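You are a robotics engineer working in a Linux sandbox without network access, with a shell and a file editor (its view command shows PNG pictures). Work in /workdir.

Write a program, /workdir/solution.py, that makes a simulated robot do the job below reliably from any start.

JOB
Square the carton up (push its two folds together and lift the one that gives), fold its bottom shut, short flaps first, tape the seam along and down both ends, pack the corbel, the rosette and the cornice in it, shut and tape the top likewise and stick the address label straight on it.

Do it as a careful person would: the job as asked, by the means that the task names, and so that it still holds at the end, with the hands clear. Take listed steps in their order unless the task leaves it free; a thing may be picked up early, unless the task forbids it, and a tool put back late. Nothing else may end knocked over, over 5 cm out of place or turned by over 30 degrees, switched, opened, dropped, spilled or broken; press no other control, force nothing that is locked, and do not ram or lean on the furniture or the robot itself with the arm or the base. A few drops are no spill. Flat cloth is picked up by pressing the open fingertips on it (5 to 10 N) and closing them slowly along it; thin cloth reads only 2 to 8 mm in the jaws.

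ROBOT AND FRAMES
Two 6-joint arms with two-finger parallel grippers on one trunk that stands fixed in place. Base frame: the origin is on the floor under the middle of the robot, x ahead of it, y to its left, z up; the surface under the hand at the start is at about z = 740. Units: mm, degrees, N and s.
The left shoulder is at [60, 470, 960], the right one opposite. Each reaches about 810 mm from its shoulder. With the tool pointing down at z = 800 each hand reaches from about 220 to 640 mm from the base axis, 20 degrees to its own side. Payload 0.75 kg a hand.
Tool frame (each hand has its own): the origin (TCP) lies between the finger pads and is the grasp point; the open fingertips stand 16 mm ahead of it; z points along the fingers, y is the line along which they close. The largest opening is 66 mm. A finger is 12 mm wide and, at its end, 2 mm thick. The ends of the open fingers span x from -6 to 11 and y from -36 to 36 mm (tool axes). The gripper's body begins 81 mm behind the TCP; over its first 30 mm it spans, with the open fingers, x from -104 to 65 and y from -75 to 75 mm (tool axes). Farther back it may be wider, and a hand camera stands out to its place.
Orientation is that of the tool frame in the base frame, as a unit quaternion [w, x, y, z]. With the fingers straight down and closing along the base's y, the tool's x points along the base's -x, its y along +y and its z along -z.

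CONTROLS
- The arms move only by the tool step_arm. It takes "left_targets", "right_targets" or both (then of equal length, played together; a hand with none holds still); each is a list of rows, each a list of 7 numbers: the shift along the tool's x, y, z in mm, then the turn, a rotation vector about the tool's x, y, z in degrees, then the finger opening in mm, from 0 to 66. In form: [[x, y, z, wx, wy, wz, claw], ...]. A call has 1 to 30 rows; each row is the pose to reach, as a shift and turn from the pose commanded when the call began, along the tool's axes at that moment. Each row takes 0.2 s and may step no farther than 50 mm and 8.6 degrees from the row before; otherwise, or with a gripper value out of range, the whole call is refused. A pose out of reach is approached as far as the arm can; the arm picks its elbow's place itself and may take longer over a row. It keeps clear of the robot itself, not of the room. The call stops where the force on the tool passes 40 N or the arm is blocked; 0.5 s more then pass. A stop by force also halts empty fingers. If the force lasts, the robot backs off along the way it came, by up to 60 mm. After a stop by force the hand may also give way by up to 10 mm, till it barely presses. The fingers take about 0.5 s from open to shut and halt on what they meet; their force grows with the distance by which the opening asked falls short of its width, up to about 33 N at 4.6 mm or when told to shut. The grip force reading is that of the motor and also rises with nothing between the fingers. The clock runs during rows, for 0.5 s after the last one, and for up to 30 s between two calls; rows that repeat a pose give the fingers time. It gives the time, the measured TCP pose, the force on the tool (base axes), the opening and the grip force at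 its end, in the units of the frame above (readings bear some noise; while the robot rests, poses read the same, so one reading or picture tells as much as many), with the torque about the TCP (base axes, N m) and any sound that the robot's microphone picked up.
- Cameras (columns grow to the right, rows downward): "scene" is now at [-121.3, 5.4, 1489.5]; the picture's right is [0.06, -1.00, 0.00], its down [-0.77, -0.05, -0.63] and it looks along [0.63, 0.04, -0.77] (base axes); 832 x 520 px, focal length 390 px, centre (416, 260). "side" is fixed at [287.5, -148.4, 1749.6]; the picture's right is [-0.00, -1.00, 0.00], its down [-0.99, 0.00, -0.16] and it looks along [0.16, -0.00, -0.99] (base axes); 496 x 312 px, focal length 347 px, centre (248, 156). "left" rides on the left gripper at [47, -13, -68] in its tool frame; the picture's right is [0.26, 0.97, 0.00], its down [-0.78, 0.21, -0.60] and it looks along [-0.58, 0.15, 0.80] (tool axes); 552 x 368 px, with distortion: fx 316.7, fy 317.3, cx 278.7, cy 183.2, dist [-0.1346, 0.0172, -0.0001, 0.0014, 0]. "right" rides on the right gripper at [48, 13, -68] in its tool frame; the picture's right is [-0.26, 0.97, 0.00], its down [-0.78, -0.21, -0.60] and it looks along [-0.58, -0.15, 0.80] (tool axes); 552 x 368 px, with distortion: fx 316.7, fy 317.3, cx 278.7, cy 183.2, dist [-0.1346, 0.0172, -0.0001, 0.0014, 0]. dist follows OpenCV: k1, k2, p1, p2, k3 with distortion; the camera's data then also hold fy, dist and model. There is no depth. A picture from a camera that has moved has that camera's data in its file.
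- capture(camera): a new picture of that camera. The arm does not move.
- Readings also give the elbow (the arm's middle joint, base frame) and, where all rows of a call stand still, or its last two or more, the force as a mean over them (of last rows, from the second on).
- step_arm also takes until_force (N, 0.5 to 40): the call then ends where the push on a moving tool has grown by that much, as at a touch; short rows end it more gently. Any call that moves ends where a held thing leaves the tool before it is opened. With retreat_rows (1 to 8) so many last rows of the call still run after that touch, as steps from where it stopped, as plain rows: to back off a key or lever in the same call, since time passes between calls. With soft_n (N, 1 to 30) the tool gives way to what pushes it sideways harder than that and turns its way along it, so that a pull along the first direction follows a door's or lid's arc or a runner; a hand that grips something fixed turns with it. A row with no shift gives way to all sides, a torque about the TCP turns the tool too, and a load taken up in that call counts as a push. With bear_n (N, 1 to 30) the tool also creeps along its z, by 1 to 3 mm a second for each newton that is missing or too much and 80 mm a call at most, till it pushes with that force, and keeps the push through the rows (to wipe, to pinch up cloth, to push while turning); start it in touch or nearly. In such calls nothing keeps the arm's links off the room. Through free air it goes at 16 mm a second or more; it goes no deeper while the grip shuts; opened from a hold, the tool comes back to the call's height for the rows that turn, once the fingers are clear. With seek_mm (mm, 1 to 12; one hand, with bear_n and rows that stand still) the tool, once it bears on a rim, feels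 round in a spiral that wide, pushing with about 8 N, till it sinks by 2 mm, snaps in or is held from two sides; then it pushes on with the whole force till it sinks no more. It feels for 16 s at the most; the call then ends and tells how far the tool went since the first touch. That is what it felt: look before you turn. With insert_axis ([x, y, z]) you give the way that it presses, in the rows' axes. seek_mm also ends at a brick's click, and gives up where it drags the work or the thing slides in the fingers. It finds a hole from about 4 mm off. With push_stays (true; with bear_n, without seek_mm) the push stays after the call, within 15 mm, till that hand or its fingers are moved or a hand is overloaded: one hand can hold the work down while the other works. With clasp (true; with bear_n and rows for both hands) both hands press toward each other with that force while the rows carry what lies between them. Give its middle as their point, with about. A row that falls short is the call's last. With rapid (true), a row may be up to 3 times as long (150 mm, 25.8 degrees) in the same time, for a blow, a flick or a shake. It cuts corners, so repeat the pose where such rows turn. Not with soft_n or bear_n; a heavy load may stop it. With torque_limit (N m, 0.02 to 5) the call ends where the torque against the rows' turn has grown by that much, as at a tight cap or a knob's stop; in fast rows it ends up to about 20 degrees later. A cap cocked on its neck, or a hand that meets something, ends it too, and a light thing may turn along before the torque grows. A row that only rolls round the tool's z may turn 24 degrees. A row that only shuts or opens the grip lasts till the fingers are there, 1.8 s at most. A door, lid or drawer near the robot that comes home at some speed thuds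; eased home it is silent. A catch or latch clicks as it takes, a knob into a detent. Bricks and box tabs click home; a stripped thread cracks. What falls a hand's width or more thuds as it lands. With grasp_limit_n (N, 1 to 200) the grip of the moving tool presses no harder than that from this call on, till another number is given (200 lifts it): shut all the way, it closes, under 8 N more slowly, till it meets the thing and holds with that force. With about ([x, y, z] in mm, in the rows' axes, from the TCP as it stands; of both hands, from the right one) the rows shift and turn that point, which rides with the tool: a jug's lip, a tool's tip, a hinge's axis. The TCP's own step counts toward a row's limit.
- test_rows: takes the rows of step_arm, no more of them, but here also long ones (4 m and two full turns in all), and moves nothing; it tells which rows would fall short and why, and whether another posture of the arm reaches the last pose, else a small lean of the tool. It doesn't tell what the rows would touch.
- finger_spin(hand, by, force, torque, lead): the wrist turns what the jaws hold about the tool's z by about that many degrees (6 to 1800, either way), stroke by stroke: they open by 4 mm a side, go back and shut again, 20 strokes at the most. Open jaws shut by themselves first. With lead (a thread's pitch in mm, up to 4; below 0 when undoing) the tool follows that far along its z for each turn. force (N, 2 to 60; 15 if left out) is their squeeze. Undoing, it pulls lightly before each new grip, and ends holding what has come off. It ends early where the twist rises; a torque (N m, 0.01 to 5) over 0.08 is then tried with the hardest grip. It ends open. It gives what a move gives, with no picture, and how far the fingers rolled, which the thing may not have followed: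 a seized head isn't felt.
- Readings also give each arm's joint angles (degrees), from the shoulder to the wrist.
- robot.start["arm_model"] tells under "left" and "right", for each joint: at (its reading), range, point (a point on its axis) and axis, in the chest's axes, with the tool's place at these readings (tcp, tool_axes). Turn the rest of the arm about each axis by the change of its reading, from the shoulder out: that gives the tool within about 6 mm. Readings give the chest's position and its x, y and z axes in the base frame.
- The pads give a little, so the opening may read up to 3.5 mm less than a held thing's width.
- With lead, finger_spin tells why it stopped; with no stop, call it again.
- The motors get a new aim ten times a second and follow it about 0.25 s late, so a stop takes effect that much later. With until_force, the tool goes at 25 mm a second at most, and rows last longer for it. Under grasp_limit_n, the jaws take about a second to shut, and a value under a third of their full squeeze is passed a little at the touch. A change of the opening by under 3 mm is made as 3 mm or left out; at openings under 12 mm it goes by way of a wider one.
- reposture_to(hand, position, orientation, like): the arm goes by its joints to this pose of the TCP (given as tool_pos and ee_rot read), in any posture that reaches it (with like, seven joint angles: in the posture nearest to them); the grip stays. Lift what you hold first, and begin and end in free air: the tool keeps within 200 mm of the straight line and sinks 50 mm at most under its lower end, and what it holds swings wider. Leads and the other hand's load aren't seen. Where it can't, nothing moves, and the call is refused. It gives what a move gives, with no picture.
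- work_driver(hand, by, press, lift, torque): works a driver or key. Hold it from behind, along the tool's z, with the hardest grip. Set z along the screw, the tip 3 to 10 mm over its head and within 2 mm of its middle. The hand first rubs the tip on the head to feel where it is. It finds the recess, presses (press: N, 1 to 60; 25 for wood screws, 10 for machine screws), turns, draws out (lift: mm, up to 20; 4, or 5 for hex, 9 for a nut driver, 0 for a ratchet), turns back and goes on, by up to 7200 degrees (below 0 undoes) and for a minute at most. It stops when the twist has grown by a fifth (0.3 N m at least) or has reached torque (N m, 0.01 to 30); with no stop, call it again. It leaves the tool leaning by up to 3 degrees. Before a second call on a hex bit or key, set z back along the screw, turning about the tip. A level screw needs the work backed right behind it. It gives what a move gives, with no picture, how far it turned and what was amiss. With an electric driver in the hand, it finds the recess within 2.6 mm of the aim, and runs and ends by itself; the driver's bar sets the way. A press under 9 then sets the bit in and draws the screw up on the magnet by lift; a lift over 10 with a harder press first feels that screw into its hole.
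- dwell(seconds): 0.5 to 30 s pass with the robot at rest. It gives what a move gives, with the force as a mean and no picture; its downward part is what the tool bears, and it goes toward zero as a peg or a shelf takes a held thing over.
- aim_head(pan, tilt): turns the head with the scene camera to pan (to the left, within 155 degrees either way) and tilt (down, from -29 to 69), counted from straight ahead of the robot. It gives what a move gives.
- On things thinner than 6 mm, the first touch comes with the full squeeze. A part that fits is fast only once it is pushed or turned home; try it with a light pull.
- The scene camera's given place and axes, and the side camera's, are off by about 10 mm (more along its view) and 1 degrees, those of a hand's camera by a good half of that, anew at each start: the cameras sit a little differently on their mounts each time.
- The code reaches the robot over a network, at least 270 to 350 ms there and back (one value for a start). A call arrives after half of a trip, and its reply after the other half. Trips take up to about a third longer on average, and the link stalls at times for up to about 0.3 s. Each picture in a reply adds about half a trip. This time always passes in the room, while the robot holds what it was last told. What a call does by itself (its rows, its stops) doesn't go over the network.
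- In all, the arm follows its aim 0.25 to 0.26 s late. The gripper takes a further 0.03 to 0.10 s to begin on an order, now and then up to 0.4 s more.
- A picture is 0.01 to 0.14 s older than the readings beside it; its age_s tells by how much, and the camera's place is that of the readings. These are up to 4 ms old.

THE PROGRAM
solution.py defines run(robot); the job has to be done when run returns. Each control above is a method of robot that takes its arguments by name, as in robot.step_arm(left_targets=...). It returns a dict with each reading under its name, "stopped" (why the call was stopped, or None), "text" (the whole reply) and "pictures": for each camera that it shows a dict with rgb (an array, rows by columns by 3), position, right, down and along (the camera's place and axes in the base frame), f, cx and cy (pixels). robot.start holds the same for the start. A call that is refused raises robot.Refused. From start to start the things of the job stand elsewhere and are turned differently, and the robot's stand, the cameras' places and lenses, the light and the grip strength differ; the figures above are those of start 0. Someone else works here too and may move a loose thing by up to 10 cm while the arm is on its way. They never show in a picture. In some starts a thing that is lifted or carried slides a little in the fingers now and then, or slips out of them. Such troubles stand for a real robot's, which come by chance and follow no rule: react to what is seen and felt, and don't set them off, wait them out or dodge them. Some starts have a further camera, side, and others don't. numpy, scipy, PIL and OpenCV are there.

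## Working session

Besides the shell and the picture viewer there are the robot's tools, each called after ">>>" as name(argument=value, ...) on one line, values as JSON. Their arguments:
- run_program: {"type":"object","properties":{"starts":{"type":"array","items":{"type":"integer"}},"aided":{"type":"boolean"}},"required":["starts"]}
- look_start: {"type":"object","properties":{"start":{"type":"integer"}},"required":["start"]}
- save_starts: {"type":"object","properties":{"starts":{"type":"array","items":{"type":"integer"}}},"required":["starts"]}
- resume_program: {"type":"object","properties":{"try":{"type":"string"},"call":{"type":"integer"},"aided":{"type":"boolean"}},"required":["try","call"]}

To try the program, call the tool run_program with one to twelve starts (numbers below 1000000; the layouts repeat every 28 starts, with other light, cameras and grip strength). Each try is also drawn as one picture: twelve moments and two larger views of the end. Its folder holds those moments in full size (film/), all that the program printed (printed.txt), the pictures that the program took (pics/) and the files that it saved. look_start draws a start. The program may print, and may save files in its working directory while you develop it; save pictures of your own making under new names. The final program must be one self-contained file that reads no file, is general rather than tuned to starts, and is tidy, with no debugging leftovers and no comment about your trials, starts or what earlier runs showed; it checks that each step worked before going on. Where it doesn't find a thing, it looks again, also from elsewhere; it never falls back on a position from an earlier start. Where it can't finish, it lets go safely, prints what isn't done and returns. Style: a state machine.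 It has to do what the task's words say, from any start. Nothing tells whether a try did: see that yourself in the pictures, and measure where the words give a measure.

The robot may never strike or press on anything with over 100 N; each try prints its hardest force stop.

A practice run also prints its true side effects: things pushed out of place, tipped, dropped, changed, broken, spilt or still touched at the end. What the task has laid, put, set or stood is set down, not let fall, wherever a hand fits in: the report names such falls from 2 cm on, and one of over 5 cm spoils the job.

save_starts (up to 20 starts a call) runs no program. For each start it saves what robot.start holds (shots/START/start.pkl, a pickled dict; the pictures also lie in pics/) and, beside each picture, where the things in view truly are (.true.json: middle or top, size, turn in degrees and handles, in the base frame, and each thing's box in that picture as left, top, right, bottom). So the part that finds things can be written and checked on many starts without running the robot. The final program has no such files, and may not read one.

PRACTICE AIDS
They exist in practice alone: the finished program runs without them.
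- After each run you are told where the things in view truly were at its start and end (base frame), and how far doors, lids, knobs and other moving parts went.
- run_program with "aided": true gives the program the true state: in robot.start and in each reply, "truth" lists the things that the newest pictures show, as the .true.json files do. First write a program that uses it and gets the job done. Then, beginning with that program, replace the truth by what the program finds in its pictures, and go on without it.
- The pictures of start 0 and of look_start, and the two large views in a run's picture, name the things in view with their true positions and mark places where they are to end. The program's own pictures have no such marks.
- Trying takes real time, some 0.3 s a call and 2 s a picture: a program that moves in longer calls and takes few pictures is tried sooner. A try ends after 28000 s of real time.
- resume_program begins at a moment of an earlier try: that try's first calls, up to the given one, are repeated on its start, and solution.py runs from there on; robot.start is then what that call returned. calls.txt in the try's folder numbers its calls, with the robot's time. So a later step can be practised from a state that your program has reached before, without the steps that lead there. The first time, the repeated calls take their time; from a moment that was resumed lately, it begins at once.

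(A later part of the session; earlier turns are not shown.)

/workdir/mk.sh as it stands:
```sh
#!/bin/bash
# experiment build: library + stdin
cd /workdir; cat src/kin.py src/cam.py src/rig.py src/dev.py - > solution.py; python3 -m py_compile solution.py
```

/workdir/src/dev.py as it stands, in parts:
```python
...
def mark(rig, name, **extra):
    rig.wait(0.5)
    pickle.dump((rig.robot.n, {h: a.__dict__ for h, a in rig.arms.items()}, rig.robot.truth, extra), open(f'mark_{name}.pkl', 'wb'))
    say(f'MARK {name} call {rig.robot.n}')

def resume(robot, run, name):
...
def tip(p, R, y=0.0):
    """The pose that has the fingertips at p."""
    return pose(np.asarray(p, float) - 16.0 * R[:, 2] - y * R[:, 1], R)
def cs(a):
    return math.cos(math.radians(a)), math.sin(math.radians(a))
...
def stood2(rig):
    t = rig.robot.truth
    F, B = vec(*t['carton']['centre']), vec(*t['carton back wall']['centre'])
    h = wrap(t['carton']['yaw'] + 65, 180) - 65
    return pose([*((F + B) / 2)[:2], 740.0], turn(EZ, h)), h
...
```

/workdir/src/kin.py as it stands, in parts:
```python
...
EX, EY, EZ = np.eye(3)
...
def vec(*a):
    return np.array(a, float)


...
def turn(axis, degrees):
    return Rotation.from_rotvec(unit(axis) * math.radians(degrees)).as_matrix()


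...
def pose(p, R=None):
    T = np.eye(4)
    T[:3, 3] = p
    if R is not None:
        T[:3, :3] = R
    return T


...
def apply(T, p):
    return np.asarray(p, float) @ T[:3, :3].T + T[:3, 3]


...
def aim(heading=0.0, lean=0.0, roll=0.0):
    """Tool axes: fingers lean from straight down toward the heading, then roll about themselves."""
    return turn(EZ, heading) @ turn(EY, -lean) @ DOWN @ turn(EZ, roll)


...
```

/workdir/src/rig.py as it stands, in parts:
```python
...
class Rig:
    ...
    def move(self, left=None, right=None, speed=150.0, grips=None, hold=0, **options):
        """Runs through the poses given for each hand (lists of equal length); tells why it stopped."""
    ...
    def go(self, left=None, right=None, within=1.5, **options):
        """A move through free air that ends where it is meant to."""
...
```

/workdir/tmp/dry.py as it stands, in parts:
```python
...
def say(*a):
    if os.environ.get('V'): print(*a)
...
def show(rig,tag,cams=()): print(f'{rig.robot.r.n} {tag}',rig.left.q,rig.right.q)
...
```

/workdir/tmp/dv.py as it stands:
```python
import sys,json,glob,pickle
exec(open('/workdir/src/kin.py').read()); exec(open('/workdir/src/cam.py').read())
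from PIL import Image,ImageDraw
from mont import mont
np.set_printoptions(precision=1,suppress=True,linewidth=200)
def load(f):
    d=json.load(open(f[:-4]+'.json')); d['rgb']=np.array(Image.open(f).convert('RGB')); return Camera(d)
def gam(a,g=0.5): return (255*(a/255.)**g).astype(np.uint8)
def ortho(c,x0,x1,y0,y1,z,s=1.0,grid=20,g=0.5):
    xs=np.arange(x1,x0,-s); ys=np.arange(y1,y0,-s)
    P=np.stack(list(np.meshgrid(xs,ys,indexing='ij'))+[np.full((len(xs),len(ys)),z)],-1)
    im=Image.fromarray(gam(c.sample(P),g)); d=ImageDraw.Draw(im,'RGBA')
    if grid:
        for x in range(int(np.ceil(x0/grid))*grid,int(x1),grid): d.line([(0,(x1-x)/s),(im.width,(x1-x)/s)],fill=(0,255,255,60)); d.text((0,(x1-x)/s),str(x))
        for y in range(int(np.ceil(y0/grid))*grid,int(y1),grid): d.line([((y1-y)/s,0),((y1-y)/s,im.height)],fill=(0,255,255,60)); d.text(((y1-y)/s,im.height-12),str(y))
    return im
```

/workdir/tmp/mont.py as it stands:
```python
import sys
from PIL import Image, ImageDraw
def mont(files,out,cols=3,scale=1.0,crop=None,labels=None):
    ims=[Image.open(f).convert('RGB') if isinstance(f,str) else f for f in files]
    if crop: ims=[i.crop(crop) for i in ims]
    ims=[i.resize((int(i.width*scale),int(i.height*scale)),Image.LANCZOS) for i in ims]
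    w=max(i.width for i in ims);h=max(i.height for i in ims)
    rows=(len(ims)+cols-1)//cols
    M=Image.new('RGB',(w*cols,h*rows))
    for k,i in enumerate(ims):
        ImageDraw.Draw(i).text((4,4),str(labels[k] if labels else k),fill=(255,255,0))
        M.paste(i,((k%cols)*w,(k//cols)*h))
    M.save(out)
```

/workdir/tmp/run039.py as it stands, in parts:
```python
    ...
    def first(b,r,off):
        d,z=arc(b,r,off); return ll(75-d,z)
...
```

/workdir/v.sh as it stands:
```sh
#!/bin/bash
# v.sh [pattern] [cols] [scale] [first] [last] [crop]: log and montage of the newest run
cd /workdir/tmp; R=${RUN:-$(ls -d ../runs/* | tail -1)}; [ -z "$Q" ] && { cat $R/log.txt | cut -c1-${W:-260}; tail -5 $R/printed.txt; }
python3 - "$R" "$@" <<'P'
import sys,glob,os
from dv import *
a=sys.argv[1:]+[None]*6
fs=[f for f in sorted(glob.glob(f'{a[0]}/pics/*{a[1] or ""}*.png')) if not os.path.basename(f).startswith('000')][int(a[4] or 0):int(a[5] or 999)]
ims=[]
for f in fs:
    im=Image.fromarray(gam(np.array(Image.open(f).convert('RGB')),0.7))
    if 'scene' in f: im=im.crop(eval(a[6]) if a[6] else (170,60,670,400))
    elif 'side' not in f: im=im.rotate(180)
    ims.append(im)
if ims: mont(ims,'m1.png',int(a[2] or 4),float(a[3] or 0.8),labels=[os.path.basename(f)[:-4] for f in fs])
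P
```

View /workdir/tmp/m1.png

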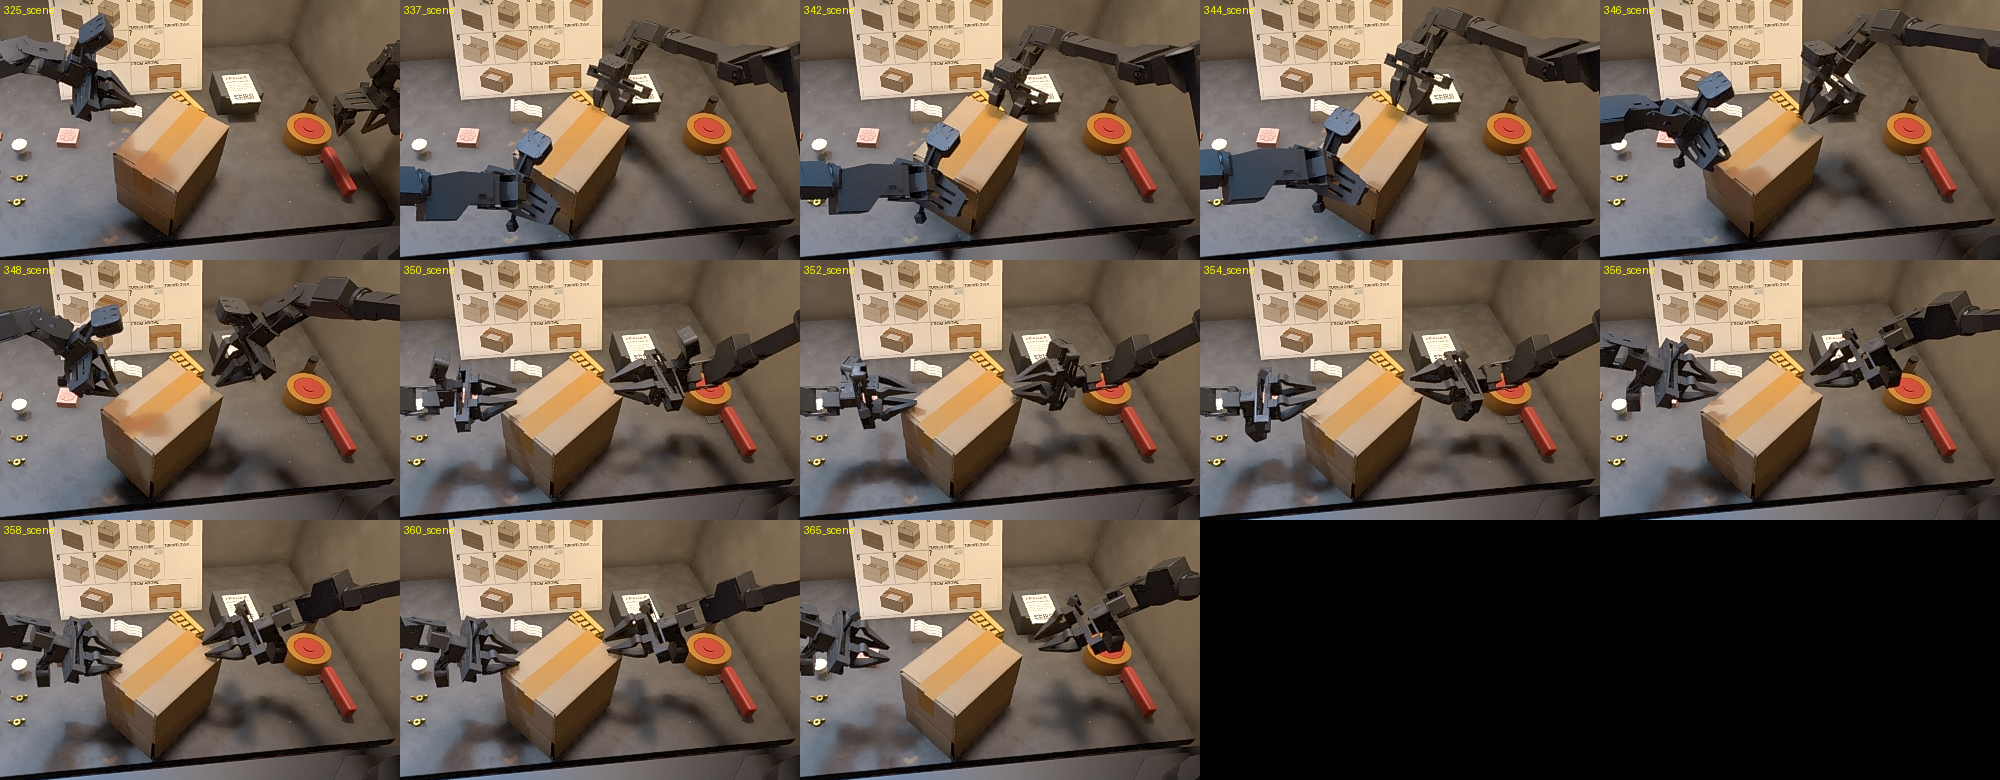

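```bash
cd /workdir/tmp && python3 - <<'E'
from dv import *
R='../runs/043_start15/pics/'
fs=sorted(glob.glob(R+'*.png')); print([f[-13:] for f in fs[:10]])
ims=[]
for f in fs:
    b=f.split('/')[-1]
    if b[:3] in('337','342','344'): ims.append(Image.fromarray(gam(np.array(Image.open(f).convert('RGB')),0.6)).crop((370,140,560,330)).resize((570,570),Image.LANCZOS))
    elif 'left' in b or 'right' in b:
        if b[:3]!='000': ims.append(Image.fromarray(gam(np.array(Image.open(f).convert('RGB')),0.6)).rotate(180))
mont(ims,'m1.png',3,1)
J=pickle.load(open('../runs/043_start15/jlog.pkl','rb'))
for j in J:
    if 284<j['n']<293: print(j['n'],j['h'],'qc-q',(j['qc']-j['q']).round(2),'q-qw',(j['q']-j['qw']).round(2),j['F'],j['M'].tolist())
E
```

```text
['325_scene.png', '337_scene.png', '/338_left.png', '339_right.png', '342_scene.png', '344_scene.png', '346_scene.png', '348_scene.png', '350_scene.png', '352_scene.png']
288 left qc-q [-1.5  0.5 -1.2 -0.3 -0.1 -0.2] q-qw [ 0.2 -0.  -0.4 -0.8 -0.2  0.2] [-11.1  19.6   1.7] [-0.21, 0.0, -0.21]
288 right qc-q [ 3.1 -1.7  1.3  0.9 -0.4  0.8] q-qw [-0.3  0.4 -0.5  0.8  0.8 -0.1] [20.5 -1.3 -2. ] [-0.18, 0.18, 0.31]
290 left qc-q [-1.5 -1.2 -1.7  0.2  0.3 -0.6] q-qw [ 0.3  0.3  0.  -1.3 -0.8  0.6] [-5.5  5.4 -7.5] [-0.18, -0.05, -0.18]
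290 right qc-q [ 3.1 -1.5  0.3  0.9  0.1  0.7] q-qw [-0.3  0.2 -0.5  0.9  0.8  0. ] [ 8.3 -4.9 -5.6] [-0.14, -0.39, 0.02]
292 left qc-q [ 0.  -0.8 -1.2 -0.1  0.9  0.2] q-qw [ 0.3 -0.  -0.5  0.3 -1.8 -0.2] [ 0.2 -0.6 -6.5] [-0.1, -0.1, -0.02]
292 right qc-q [-0.2 -1.6  0.9  0.  -0.8  0.3] q-qw [ 2.7  0.3 -0.4  1.9  0.8  0.4] [11.4  2.8 -1.7] [-0.15, 0.18, 0.22]
```

View /workdir/tmp/m1.png

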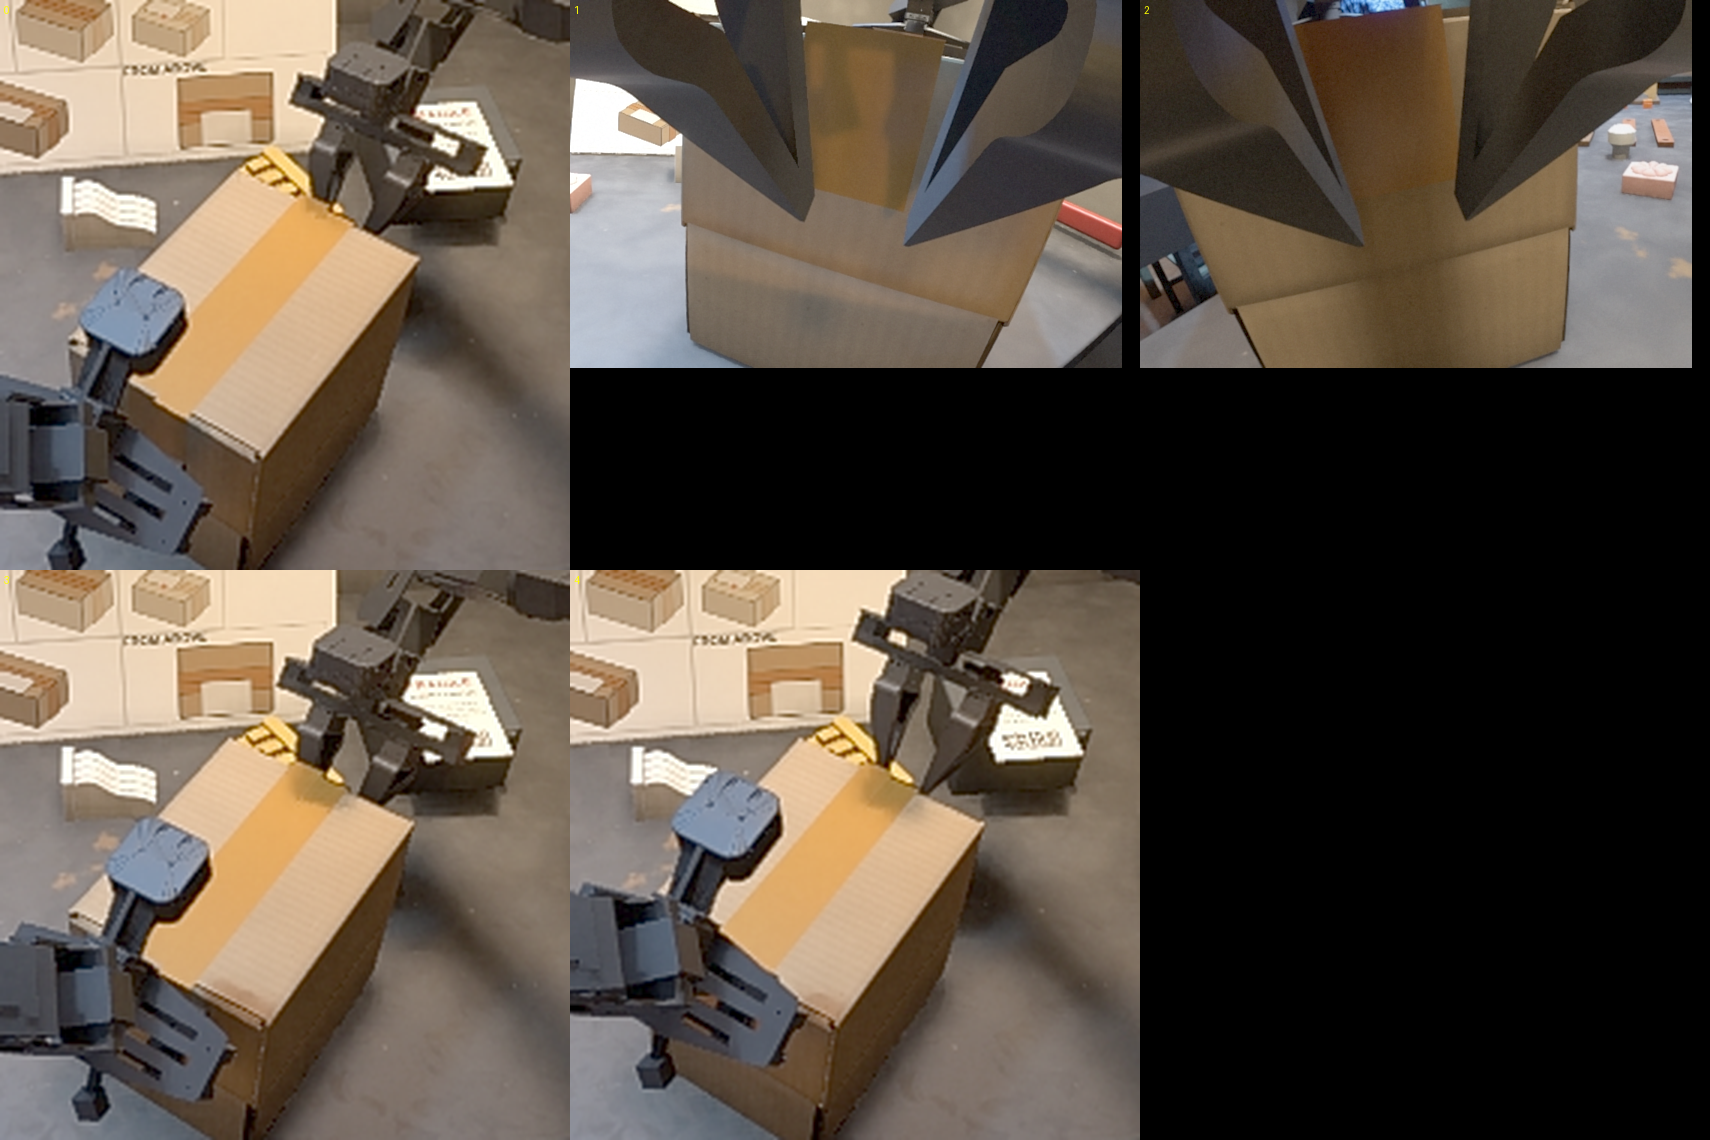

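```bash
cd /workdir && cp tmp/run.py tmp/run043.py && cat > tmp/run.py <<'E'
def run(robot):
    rig,x=resume(robot,'043','by'); L,R=rig.left,rig.right
    dry=type(robot).__name__=='Fake'; K,h=stood2(rig)
    def hands(c,h,lean,roll=0,half=108,ll=None):
        F=pose(c,turn(EZ,h)); half+=5*cs(lean)[0]
        return tip(apply(F,vec(-half,0,0)),aim(h,ll or lean,roll)), tip(apply(F,vec(half,0,0)),aim(h+180,lean,-roll))
    def test(tag,lean,op,F,z=105,ll=None):
        nonlocal K,h
        c=K[:3,3]+vec(0,0,z); d=K[:3,0]
        rig.go(*hands(c,h,lean,0,125,ll),grips={'left':op,'right':op})
        L.push,R.push=F*d,-F*d
        rig.move(*hands(c,h,lean,0,108,ll),speed=30,hold=2); show(rig,tag+' clasp')
        for up in (8,20):
            rig.move(*hands(c+vec(0,0,up),h,lean,0,108,ll),speed=30,hold=2); show(rig,tag+f' up{up}',('scene','left') if up==20 else ('scene',))
        rig.move(*hands(c,h,lean,0,108,ll),speed=30)
        L.push=R.push=vec(0,0,0); rig.move(*hands(c,h,lean,0,125,ll),speed=60); show(rig,'free'); K,h=stood2(rig)
    test('A',35,30,7)
    test('B',35,66,7)
    test('C',35,0,14)
    test('D',55,66,7,ll=38)
E
./mk.sh < tmp/run.py && python3 tmp/dry.py 043 by | grep call
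```

```text
(no output)
```

>>> resume_program(try="runs/043_start15", call=287, aided=true)

```text
start 15: the program crashed; ended at 528 s after 41 calls; force stops 0; side effects: none; picture: runs/044_start15/film.png
truly, at the start (base frame, mm): corbel middle [631.0, -51.0, 765.0], turned -94.0 degrees; carton inside top [398.0, -140.0, 818.0], turned -90.0 degrees; rosette middle [560.0, 111.0, 751.0], turned -10.0 degrees; cornice middle [644.0, -221.0, 757.0], turned -154.0 degrees; address label middle [635.0, -365.0, 815.0], turned -90.0 degrees; mould stock middle [485.0, 760.0, 811.0], turned -90.0 degrees; mould slipper middle [405.0, 560.0, 800.0], turned -90.0 degrees; zinc cornice profile middle [485.0, 820.0, 794.0], turned -90.0 degrees; carton back bottom flap middle [354.0, -290.0, 751.0], turned to 0.0 degrees (shut 90.0, open 0.0); carton back wall middle [440.0, -290.0, 751.0], turned to 178.0 degrees (shut 90.0, open 0.0); packing piece middle [420.0, 880.0, 805.0], turned -90.0 degrees; carton back top flap middle [526.0, -290.0, 751.0], turned to 0.0 degrees (shut 90.0, open 0.0); red tape gun middle [449.0, -521.0, 769.0], turned 2.0 degrees; carton front bottom flap middle [354.0, -140.0, 742.0], turned to 0.0 degrees (shut 90.0, open 0.0); red pillar middle [455.0, 360.0, 784.0], turned -90.0 degrees; carton left bottom flap middle [358.0, -110.0, 748.0], turned to 0.0 degrees (shut 90.0, open 0.0)
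truly, at the end (base frame, mm): carton middle [409.0, -64.0, 864.0], turned 150.0 degrees; corbel middle [631.0, -51.0, 765.0], turned -94.0 degrees; carton inside top [371.0, -131.0, 906.0], turned 150.0 degrees; rosette middle [560.0, 111.0, 751.0], turned -10.0 degrees; cornice middle [644.0, -221.0, 757.0], turned -154.0 degrees; address label middle [635.0, -365.0, 815.0], turned -90.0 degrees; carton right wall middle [275.0, -76.0, 864.0], turned to 87.4 degrees (shut 90.0, open 0.0); carton left wall middle [460.0, -182.0, 864.0], turned to 87.4 degrees (shut 90.0, open 0.0); carton left top flap middle [460.0, -182.0, 782.0], turned to 0.0 degrees (shut 90.0, open 0.0); carton right top flap middle [275.0, -75.0, 782.0], turned to -0.0 degrees (shut 90.0, open 0.0); carton right bottom flap middle [308.0, -96.0, 908.0], turned to 90.1 degrees (shut 90.0, open 0.0); carton left bottom flap middle [428.0, -162.0, 908.0], turned to 90.6 degrees (shut 90.0, open 0.0); carton front bottom flap middle [390.0, -97.0, 912.0], turned to 90.3 degrees (shut 90.0, open 0.0); carton back bottom flap middle [346.0, -161.0, 912.0], turned to 89.9 degrees (shut 90.0, open 0.0); carton back wall middle [327.0, -194.0, 864.0], turned to 92.6 degrees (shut 90.0, open 0.0); carton front top flap middle [409.0, -64.0, 778.0], turned to -0.3 degrees (shut 90.0, open 0.0)
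truly, parts that move: carton back bottom flap turns from 90 (shut) to 0 (open) degrees: 0 at the start, 0 to 90.1 on the way, 89.9 at the end; carton back wall turns from 90 (shut) to 0 (open) degrees: 178 at the start, 92.5 to 178 on the way, 92.6 at the end; carton back top flap turns from 90 (shut) to 0 (open) degrees: 0 at the start, 0 to 2.1 on the way, 0.9 at the end; carton front bottom flap turns from 90 (shut) to 0 (open) degrees: 0 at the start, 0 to 90.4 on the way, 90.3 at the end; carton left bottom flap turns from 90 (shut) to 0 (open) degrees: 0 at the start, 0 to 93.7 on the way, 90.6 at the end; carton right bottom flap turns from 90 (shut) to 0 (open) degrees: 91.2 at the start, 90.1 to 91.2 on the way, 90.1 at the end; carton right wall turns from 90 (shut) to 0 (open) degrees: 87.5 at the start, 87.4 to 87.5 on the way, 87.4 at the end; carton right top flap turns from 90 (shut) to 0 (open) degrees: -0 at the start, -0 to -0 on the way, -0 at the end
Traceback (most recent call last):
  File "solution.py", line 534, in run
    test('D',55,66,7,ll=38)
    ~~~~^^^^^^^^^^^^^^^^^^^
  File "solution.py", line 524, in test
    rig.go(*hands(c,h,lean,0,125,ll),grips={'left':op,'right':op})
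    ~~~~~~^^^^^^^^^^^^^^^^^^^^^^^^^^^^^^^^^^^^^^^^^^^^^^^^^^^^^^^^
  File "solution.py", line 392, in go
    stop = self.move(left, right, **options)
  File "solution.py", line 346, in move
    stop = self.send({h: r[i:i + size] for h, r in rows.items()}, options)
  File "solution.py", line 477, in send_logged
    stop = _send(self, rows, options)
  File "solution.py", line 352, in send
    orders = {h: [self.arms[h].order(T) for T in r] for h, r in rows.items()}
                  ~~~~~~~~~~~~~~~~~~^^^
  File "solution.py", line 241, in order
    raise Trouble(f"the {self.hand} hand cannot reach {np.round(T[:3, 3])}")
<run_path>.Trouble: the right hand cannot reach [ 490. -199.  854.]
```

```bash
cd /workdir && W=200 ./v.sh left 4 0.8
```

```text
#293 A clasp: c[432, -71, 864] y141.0 t90 L=88? B=92 R=88 b[94 91 90 90 ] t[0? -0 -1 1 ]  | l e[-1 -4  3] F[-8 17  2] r e[0 0 0] F[21 -2 -3]
#295 A up8: c[432, -71, 864] y140.0 t90 L=88? B=92 R=88 b[93 91 90 90 ] t[0? -0 -1 1 ]  | l e[-1 -4 -1] F[-6  5 -7] r e[0 0 1] F[10 -5 -6]
#298 A up20: c[432, -72, 864] y140.0 t90 L=88? B=92 R=88 b[93 91 90 90 ] t[0? -0 -1 1 ]  | l e[-1 -4 -1] F[-6  7 -8] r e[0 0 1] F[ 8 -5 -6]
#301 free: c[429, -70, 864] y140.0 t90 L=88? B=92 R=88 b[92 91 90 90 ] t[0? -0 -1 1 ]  | l e[ 1  0 -2] F[  4 -13  -4] r e[-2  1  2] F[-12  -4   1]
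#307 B clasp: c[428, -67, 864] y142.0 t90 L=88? B=92 R=88 b[92 91 90 90 ] t[0? -0 -0 1 ]  | l e[ 0 -2  2] F[-10  19   2] r e[-1  1  0] F[18 -2 -3]
#309 B up8: c[428, -67, 864] y142.0 t90 L=88? B=92 R=88 b[92 91 90 90 ] t[0? -0 -0 1 ]  | l e[ 0 -3 -1] F[-6  6 -8] r e[-1  1  1] F[ 9 -5 -6]
#312 B up20: c[428, -67, 864] y142.0 t90 L=88? B=92 R=88 b[92 90 90 90 ] t[0? -0 -0 1 ]  | l e[ 0 -3 -1] F[-5  5 -7] r e[-1  0  0] F[ 9 -4 -6]
#315 free: c[426, -65, 864] y142.0 t90 L=88? B=92 R=88 b[91 90 90 90 ] t[0? -0 -0 1 ]  | l e[ 0  0 -4] F[  3 -13  -4] r e[-1  2  0] F[-13  -4   1]
#320 C clasp: c[411, -65, 866] y150.0 t90 L=88? B=92 R=88 b[91 90 90 90 ] t[0? -0 -0 1 ]  | l e[-5 -9 11] F[-16  22   3] r e[-1  3 -1] F[28 -4 -4]
#322 C up8: c[411, -66, 868] y150.0 t90 L=88? B=93 R=88 b[91 90 90 90 ] t[0? -0 -0 1 ]  | l e[ -6 -11   7] F[-11   4  -6] r e[-1  3  1] F[16 -7 -7]
#325 C up20: c[411, -65, 867] y150.0 t90 L=88? B=93 R=87 b[91 90 90 90 ] t[0? -0 -0 1 ]  | l e[ -6 -10   5] F[-12   8  -7] r e[-1  3  1] F[16 -7 -6]
#328 free: c[409, -64, 864] y150.0 t90 L=88? B=93 R=87 b[91 90 90 90 ] t[0? -0 -0 1 ]  | l e[ 1  1 -3] F[  3 -13  -3] r e[0 1 0] F[-12  -6   1]
    orders = {h: [self.arms[h].order(T) for T in r] for h, r in rows.items()}
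                  ~~~~~~~~~~~~~~~~~~^^^
  File "solution.py", line 241, in order
    raise Trouble(f"the {self.hand} hand cannot reach {np.round(T[:3, 3])}")
<run_path>.Trouble: the right hand cannot reach [ 490. -199.  854.]
```

View /workdir/tmp/m1.png

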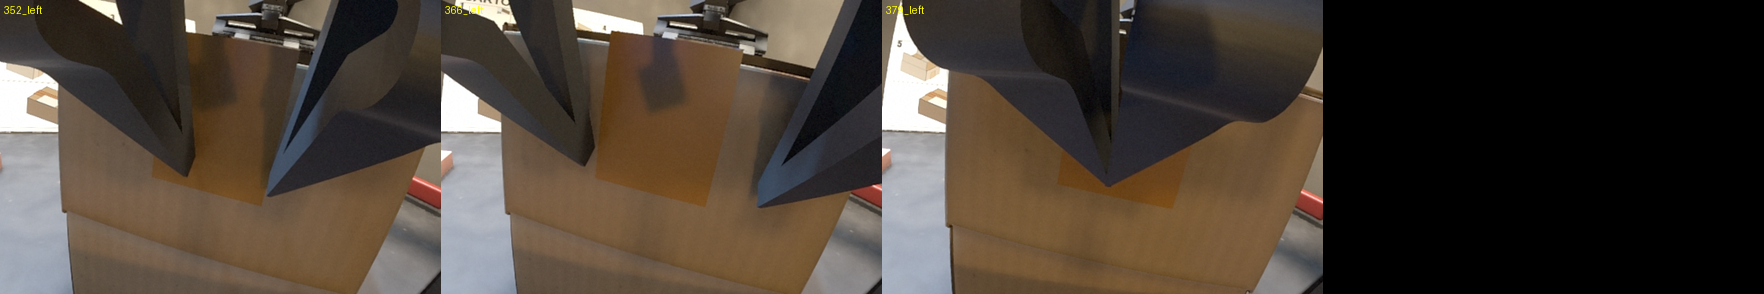

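```bash
cd /workdir && cat > tmp/run.py <<'E'
def run(robot):
    rig,x=resume(robot,'043','by'); L,R=rig.left,rig.right
    dry=type(robot).__name__=='Fake'; K,h=stood2(rig)
    def hands(c,h,lean,roll=0,half=108,ll=None):
        F=pose(c,turn(EZ,h)); half+=5*cs(lean)[0]
        return tip(apply(F,vec(-half,0,0)),aim(h,ll or lean,roll)), tip(apply(F,vec(half,0,0)),aim(h+180,lean,-roll))
    def carry(path,F=7,speed=80,**k):
        P=[hands(*p) for p in path]; d=turn(EZ,path[-1][1])[:,0]
        L.push,R.push=F*d,-F*d
        return rig.move([p[0] for p in P],[p[1] for p in P],speed=speed,**k)
    c=K[:3,3]+vec(0,0,110)
    rig.go(*hands(c,h,35,0,125),grips={'left':66,'right':66})
    carry([(c,h,35)],10,speed=30); show(rig,'clasp')
    carry([(c+vec(0,0,45),h,35)],10,speed=180)
    for i in range(3): show(rig,f'up {rig.clock}')
    L.push=R.push=vec(0,0,0); rig.move(*hands(c+vec(0,0,20),h,35,0,125)); rig.go(*hands(c,h,35,0,125))
    carry([(c,h,35)],5,speed=30)
    end=vec(390,-160,850)
    for u in (0.33,0.67,1): carry([(c+(end-c)*w,h+(-90-h)*w,35) for w in np.linspace(u-0.25,u,4)],5,speed=60); show(rig,'yaw')
    L.push=R.push=vec(0,0,0); rig.move(*hands(end,-90,35,0,125)); show(rig,'free')
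    c,h=end,-90
    if not dry: K,h=stood2(rig); c=K[:3,3]+vec(0,0,110); say(c,h)
    rig.go(*zip(*[hands(c,h,l,0,128) for l in (50,65,80,90)])); show(rig,'level',('scene','left','right')); mark(rig,'level')
    for lean,F in ((90,8),(70,8)):
        carry([(c,h,lean)],F,speed=30); show(rig,'clasp')
        carry([(c+vec(0,0,30),h,lean)],F,speed=150)
        for i in range(3): show(rig,f'up {rig.clock}')
        carry([(c,h,lean)],F,speed=50)
        L.push=R.push=vec(0,0,0); rig.move(*hands(c,h,lean,0,125)); rig.go(*hands(c,h,70,0,125))
E
./mk.sh < tmp/run.py && python3 tmp/dry.py 043 by | grep -E "call|TROU"
```

```text
(no output)
```

>>> resume_program(try="runs/043_start15", call=287, aided=true)

```text
start 15: the program ran to its end; ended at 541 s after 53 calls; force stops 0; side effects: none; picture: runs/045_start15/film.png
truly, at the start (base frame, mm): corbel middle [631.0, -51.0, 765.0], turned -94.0 degrees; carton inside top [398.0, -140.0, 818.0], turned -90.0 degrees; rosette middle [560.0, 111.0, 751.0], turned -10.0 degrees; cornice middle [644.0, -221.0, 757.0], turned -154.0 degrees; address label middle [635.0, -365.0, 815.0], turned -90.0 degrees; mould stock middle [485.0, 760.0, 811.0], turned -90.0 degrees; mould slipper middle [405.0, 560.0, 800.0], turned -90.0 degrees; zinc cornice profile middle [485.0, 820.0, 794.0], turned -90.0 degrees; carton back bottom flap middle [354.0, -290.0, 751.0], turned to 0.0 degrees (shut 90.0, open 0.0); carton back wall middle [440.0, -290.0, 751.0], turned to 178.0 degrees (shut 90.0, open 0.0); packing piece middle [420.0, 880.0, 805.0], turned -90.0 degrees; carton back top flap middle [526.0, -290.0, 751.0], turned to 0.0 degrees (shut 90.0, open 0.0); red tape gun middle [449.0, -521.0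, 769.0], turned 2.0 degrees; carton front bottom flap middle [354.0, -140.0, 742.0], turned to 0.0 degrees (shut 90.0, open 0.0); red pillar middle [455.0, 360.0, 784.0], turned -90.0 degrees; carton left bottom flap middle [358.0, -110.0, 748.0], turned to 0.0 degrees (shut 90.0, open 0.0)
truly, at the end (base frame, mm): carton middle [503.0, -162.0, 864.0], turned 95.0 degrees; corbel middle [631.0, -51.0, 765.0], turned -94.0 degrees; carton inside top [426.0, -169.0, 906.0], turned 95.0 degrees; rosette middle [560.0, 111.0, 751.0], turned -10.0 degrees; cornice middle [644.0, -221.0, 757.0], turned -154.0 degrees; address label middle [635.0, -365.0, 815.0], turned -90.0 degrees; carton left wall middle [435.0, -272.0, 864.0], turned to 87.5 degrees (shut 90.0, open 0.0); carton right wall middle [417.0, -59.0, 864.0], turned to 87.5 degrees (shut 90.0, open 0.0); carton left top flap middle [435.0, -272.0, 782.0], turned to 0.0 degrees (shut 90.0, open 0.0); carton right top flap middle [417.0, -59.0, 782.0], turned to -0.0 degrees (shut 90.0, open 0.0); carton left bottom flap middle [433.0, -234.0, 908.0], turned to 90.5 degrees (shut 90.0, open 0.0); carton right bottom flap middle [419.0, -97.0, 908.0], turned to 90.1 degrees (shut 90.0, open 0.0); carton back wall middle [349.0, -169.0, 864.0], turned to 92.5 degrees (shut 90.0, open 0.0); carton back bottom flap middle [387.0, -166.0, 912.0], turned to 89.9 degrees (shut 90.0, open 0.0); carton front bottom flap middle [465.0, -165.0, 912.0], turned to 90.3 degrees (shut 90.0, open 0.0); carton back top flap middle [348.0, -169.0, 778.0], turned to -1.1 degrees (shut 90.0, open 0.0)
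truly, parts that move: carton back bottom flap turns from 90 (shut) to 0 (open) degrees: 0 at the start, 0 to 90.1 on the way, 89.9 at the end; carton back wall turns from 90 (shut) to 0 (open) degrees: 178 at the start, 92.5 to 178 on the way, 92.5 at the end; carton back top flap turns from 90 (shut) to 0 (open) degrees: 0 at the start, -3.1 to 1.6 on the way, -1.1 at the end; carton front bottom flap turns from 90 (shut) to 0 (open) degrees: 0 at the start, 0 to 90.4 on the way, 90.3 at the end; carton left bottom flap turns from 90 (shut) to 0 (open) degrees: 0 at the start, 0 to 93.7 on the way, 90.5 at the end; carton left wall turns from 90 (shut) to 0 (open) degrees: 87.5 at the start, 87.5 to 87.5 on the way, 87.5 at the end; carton right wall turns from 90 (shut) to 0 (open) degrees: 87.5 at the start, 87.5 to 87.5 on the way, 87.5 at the end; carton right bottom flap turns from 90 (shut) to 0 (open) degrees: 91.2 at the start, 90.1 to 91.2 on the way, 90.1 at the end
```

```bash
cd /workdir && W=200 ./v.sh "" 6 0.7 0 99 "(280,100,680,360)"
```

```text
#293 clasp: c[433, -72, 866] y140.0 t90 L=88 B=92 R=88 b[94 91 90 90 ] t[0 -0 -1? 1 ]  | l e[-1 -4  6] F[-14  22   0] r e[-2 -2 -1] F[24 -5 -3]
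#295 up 490.5: c[432, -71, 866] y140.0 t87 L=88 B=92 R=88 b[94 91 90 90 ] t[0 -0 -1? 1 ]  | l e[-1 -3  2] F[-8  9 -8] r e[-1 -1  0] F[11 -6 -5]
#296 up 490.5: c[432, -72, 866] y140.0 t87 L=88 B=92 R=88 b[94 91 90 90 ] t[0 -0 -1? 1 ]  | l e[-1 -3  2] F[-8  9 -8] r e[-1 -1  0] F[11 -6 -5]
#297 up 490.5: c[432, -72, 866] y140.0 t88 L=88 B=92 R=88 b[94 91 90 90 ] t[0 -0 -1? 1 ]  | l e[-1 -3  2] F[-8  9 -8] r e[-1 -1  0] F[11 -6 -5]
#305 yaw: c[457, -97, 864] y124.0 t90 L=88 B=92 R=88 b[92 91 90 90 ] t[0 -0 -1? 1 ]  | l e[-2 -3 -1] F[ 0 -5 -4] r e[ 0 -3 -1] F[15 -4 -3]
#307 yaw: c[482, -126, 864] y108.0 t90 L=88 B=92 R=88 b[92 91 90 90 ] t[0 -0 -1? 1 ]  | l e[ 3 -1  2] F[-10  19   2] r e[-1 -3  0] F[12 -6 -3]
#309 yaw: c[494, -163, 864] y93.0 t90 L=88 B=92 R=88 b[92 90 90 90 ] t[0 -0 -1? 1 ]  | l e[ 3 -1  3] F[-10  17   1] r e[ 0 -2  1] F[ 9 -6 -4]
#311 free: c[494, -163, 864] y93.0 t90 L=88 B=92 R=88 b[92 90 90 90 ] t[0 -0 -1? 1 ]  | l e[-1 -2 -3] F[ 10 -11  -4] r e[-5  1 -1] F[ 8  2 -5]
[ 417. -163.  850.] -87.0
#318 level: c[494, -163, 864] y93.0 t90 L=88 B=92 R=88 b[92 90 90 90 ] t[0 -0 -1? 1 ]  | l e[ 0  0 -2] F[-1  0 -7] r e[1 1 0] F[-4  1  5]
MARK level call 319
#321 clasp: c[500, -167, 864] y94.0 t90 L=88 B=92 R=88 b[92 90 90 90 ] t[0 -0 -1? -0 ]  | l e[-7 -4  5] F[-13  22   8] r e[ 4 -8 -2] F[  9 -13  -6]
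#323 up 523.0: c[501, -166, 892] y94.0 t89 L=88 B=92 R=88 b[91 90 90 90 ] t[0 -0 -1? -0 ]  | l e[-6 -4 -2] F[ 5  3 -8] r e[ 5 -8  2] F[  9 -11  -8]
#324 up 523.0: c[501, -166, 892] y94.0 t89 L=88 B=92 R=88 b[91 90 90 90 ] t[0 -0 -1? -0 ]  | l e[-6 -4 -2] F[ 5  3 -8] r e[ 5 -8  2] F[  9 -11  -8]
#325 up 523.0: c[500, -166, 892] y94.0 t89 L=88 B=92 R=88 b[91 90 90 90 ] t[0 -0 -1? -0 ]  | l e[-6 -4 -2] F[ 5  3 -8] r e[ 5 -8  2] F[  9 -11  -8]
#331 clasp: c[504, -165, 864] y94.0 t90 L=88 B=92 R=88 b[91 90 90 90 ] t[0 -0 -1? -2 ]  | l e[-3 -5  8] F[-13  22   8] r e[ 5 -6  3] F[  9 -14  -5]
#333 up 532.9: c[501, -163, 887] y95.0 t89 L=88 B=92 R=88 b[91 90 90 90 ] t[0 -0 -1? -1 ]  | l e[-4 -3 -1] F[ 8 -1 -8] r e[ 3 -4  1] F[ 8 -9 -7]
#334 up 532.9: c[501, -163, 888] y95.0 t89 L=88 B=92 R=88 b[91 90 90 90 ] t[0 -0 -1? -1 ]  | l e[-4 -3 -1] F[ 8 -1 -8] r e[ 3 -4  1] F[ 8 -9 -7]
#335 up 532.9: c[501, -163, 888] y95.0 t89 L=88 B=92 R=88 b[91 90 90 90 ] t[0 -0 -1? -1 ]  | l e[-4 -3 -1] F[ 8 -1 -8] r e[ 3 -4  1] F[ 8 -9 -7]
```

View /workdir/tmp/m1.png

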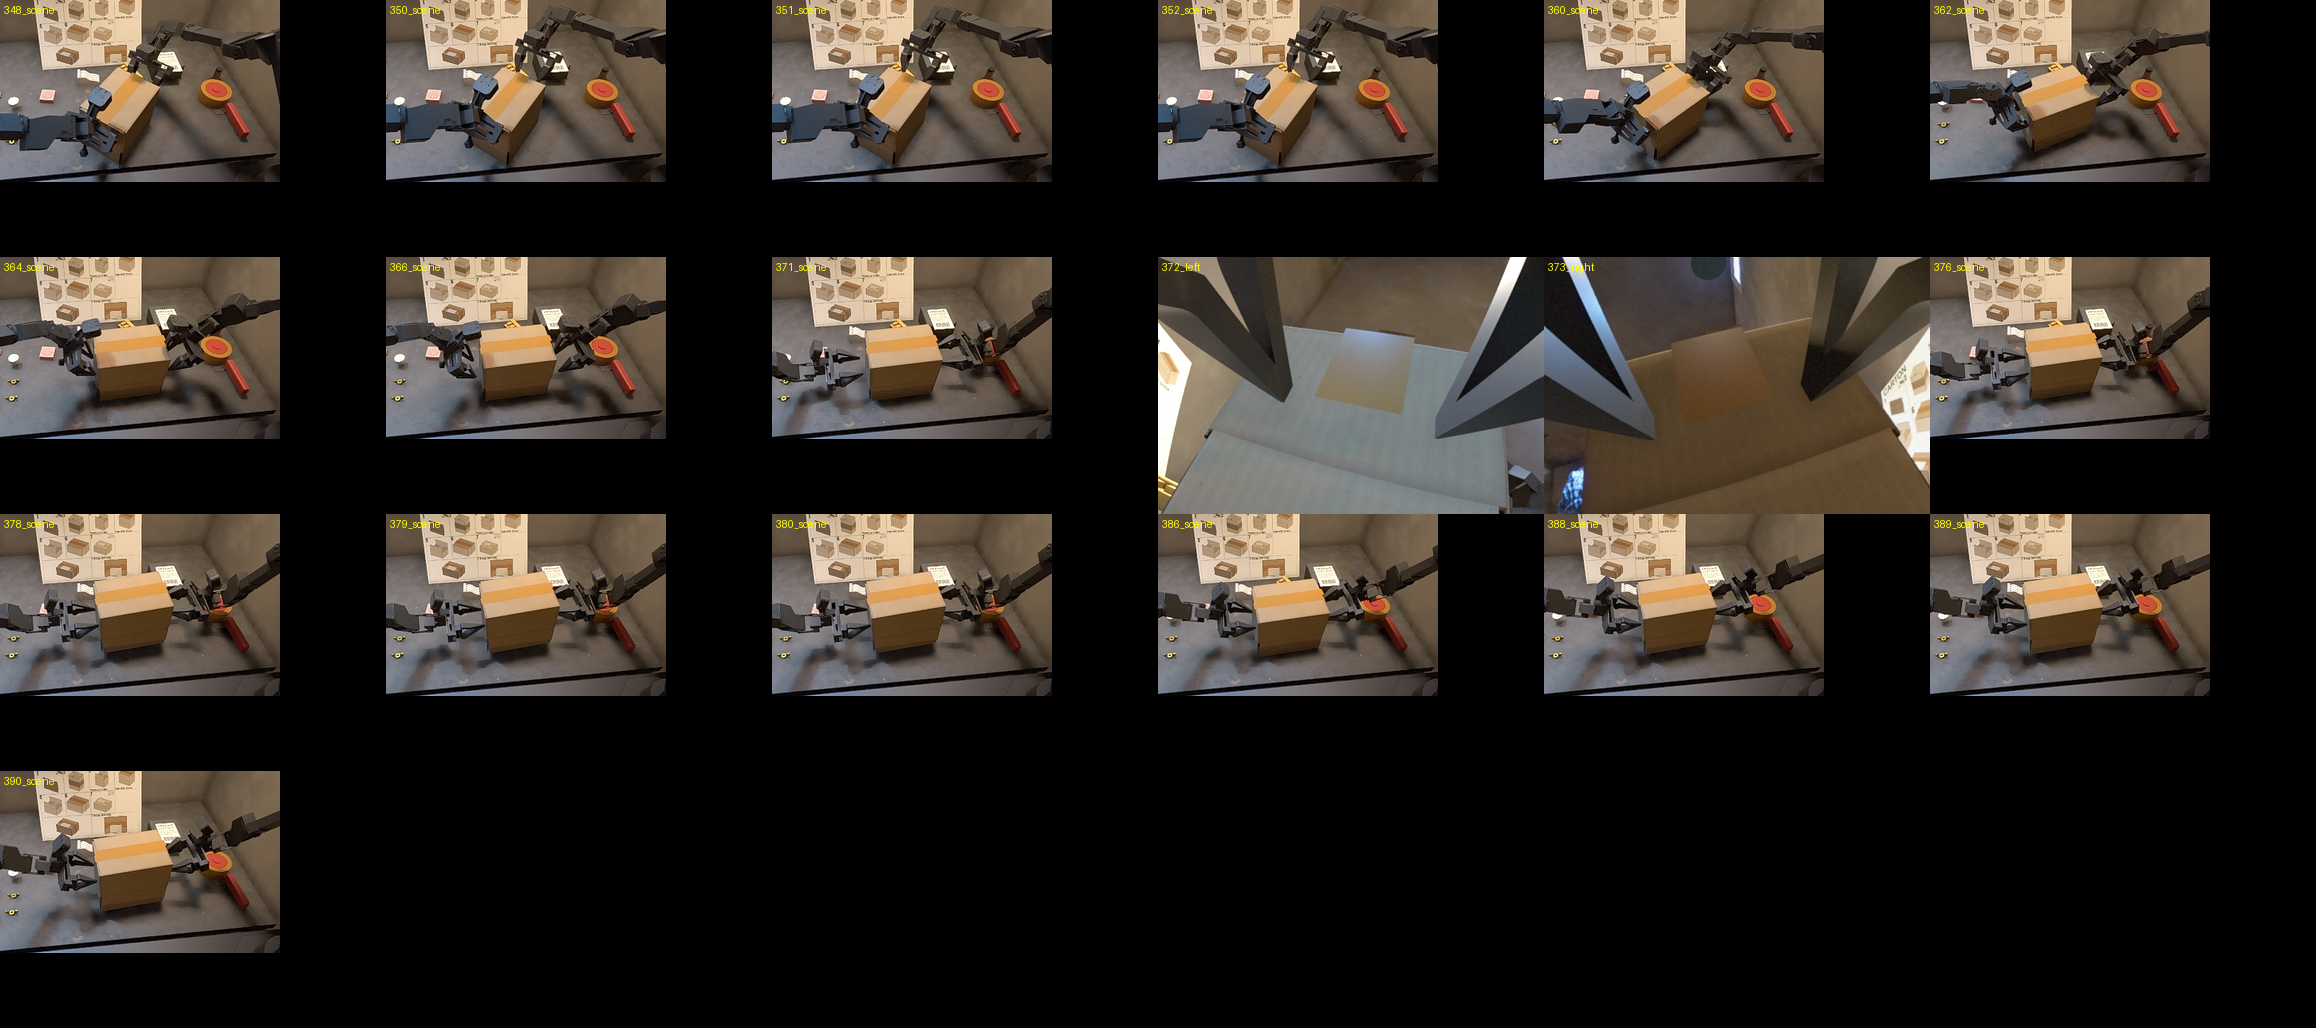

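```bash
cd /workdir
cat > tmp/run.py <<'E'
def run(robot):
    rig,x=resume(robot,'045','level'); L,R=rig.left,rig.right
    dry=type(robot).__name__=='Fake'; K,h=stood2(rig)
    def hands(c,h,lean,roll=0,half=108,ll=None):
        F=pose(c,turn(EZ,h)); half+=5*cs(lean)[0]
        return tip(apply(F,vec(-half,0,0)),aim(h,ll or lean,roll)), tip(apply(F,vec(half,0,0)),aim(h+180,lean,-roll))
    def carry(path,F=8,speed=80,**k):
        P=[hands(*p) for p in path]; d=turn(EZ,path[-1][1])[:,0]
        L.push,R.push=F*d,-F*d
        return rig.move([p[0] for p in P],[p[1] for p in P],speed=speed,**k)
    c=K[:3,3]+vec(0,0,115)
    rig.go(*zip(*[hands(c+vec(0,0,15),h,80,r,135) for r in (0,-45,-90,-135,-180)]))
    rig.go(*hands(c,h,80,-180,125)); show(rig,'by',('scene','left','right'))
    carry([(c,h,80,-180)],speed=30); show(rig,'clasp')
    top=vec(400,-120,925)
    carry([(c+vec(0,0,30),h,80,-180)]); show(rig,'lift')
    carry([(top,-90,90,-180)]); show(rig,'top')
    for u in (-120,-60,0): carry([(top,-90,90,r) for r in np.linspace(u-50,u,6)],speed=130); show(rig,'roll')
    carry([(top,-90,l,0) for l in (80,70)]); show(rig,'tilt')
    low=vec(400,-120,799)
    carry([(low+vec(0,0,15),-90,70,0)]); show(rig,'low')
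    carry([(low,-90,70,0)],speed=30); show(rig,'down')
    L.push=R.push=vec(0,0,0); rig.move(*hands(low+vec(0,0,5),-90,70,0,130),speed=60); show(rig,'free')
    rig.go(*hands(low+vec(0,0,150),-90,60,0,160)); show(rig,'up')
    mark(rig,'upright')
E
./mk.sh < tmp/run.py && python3 tmp/dry.py 045 level | grep -E "call|TROU"
```

```text
(no output)
```

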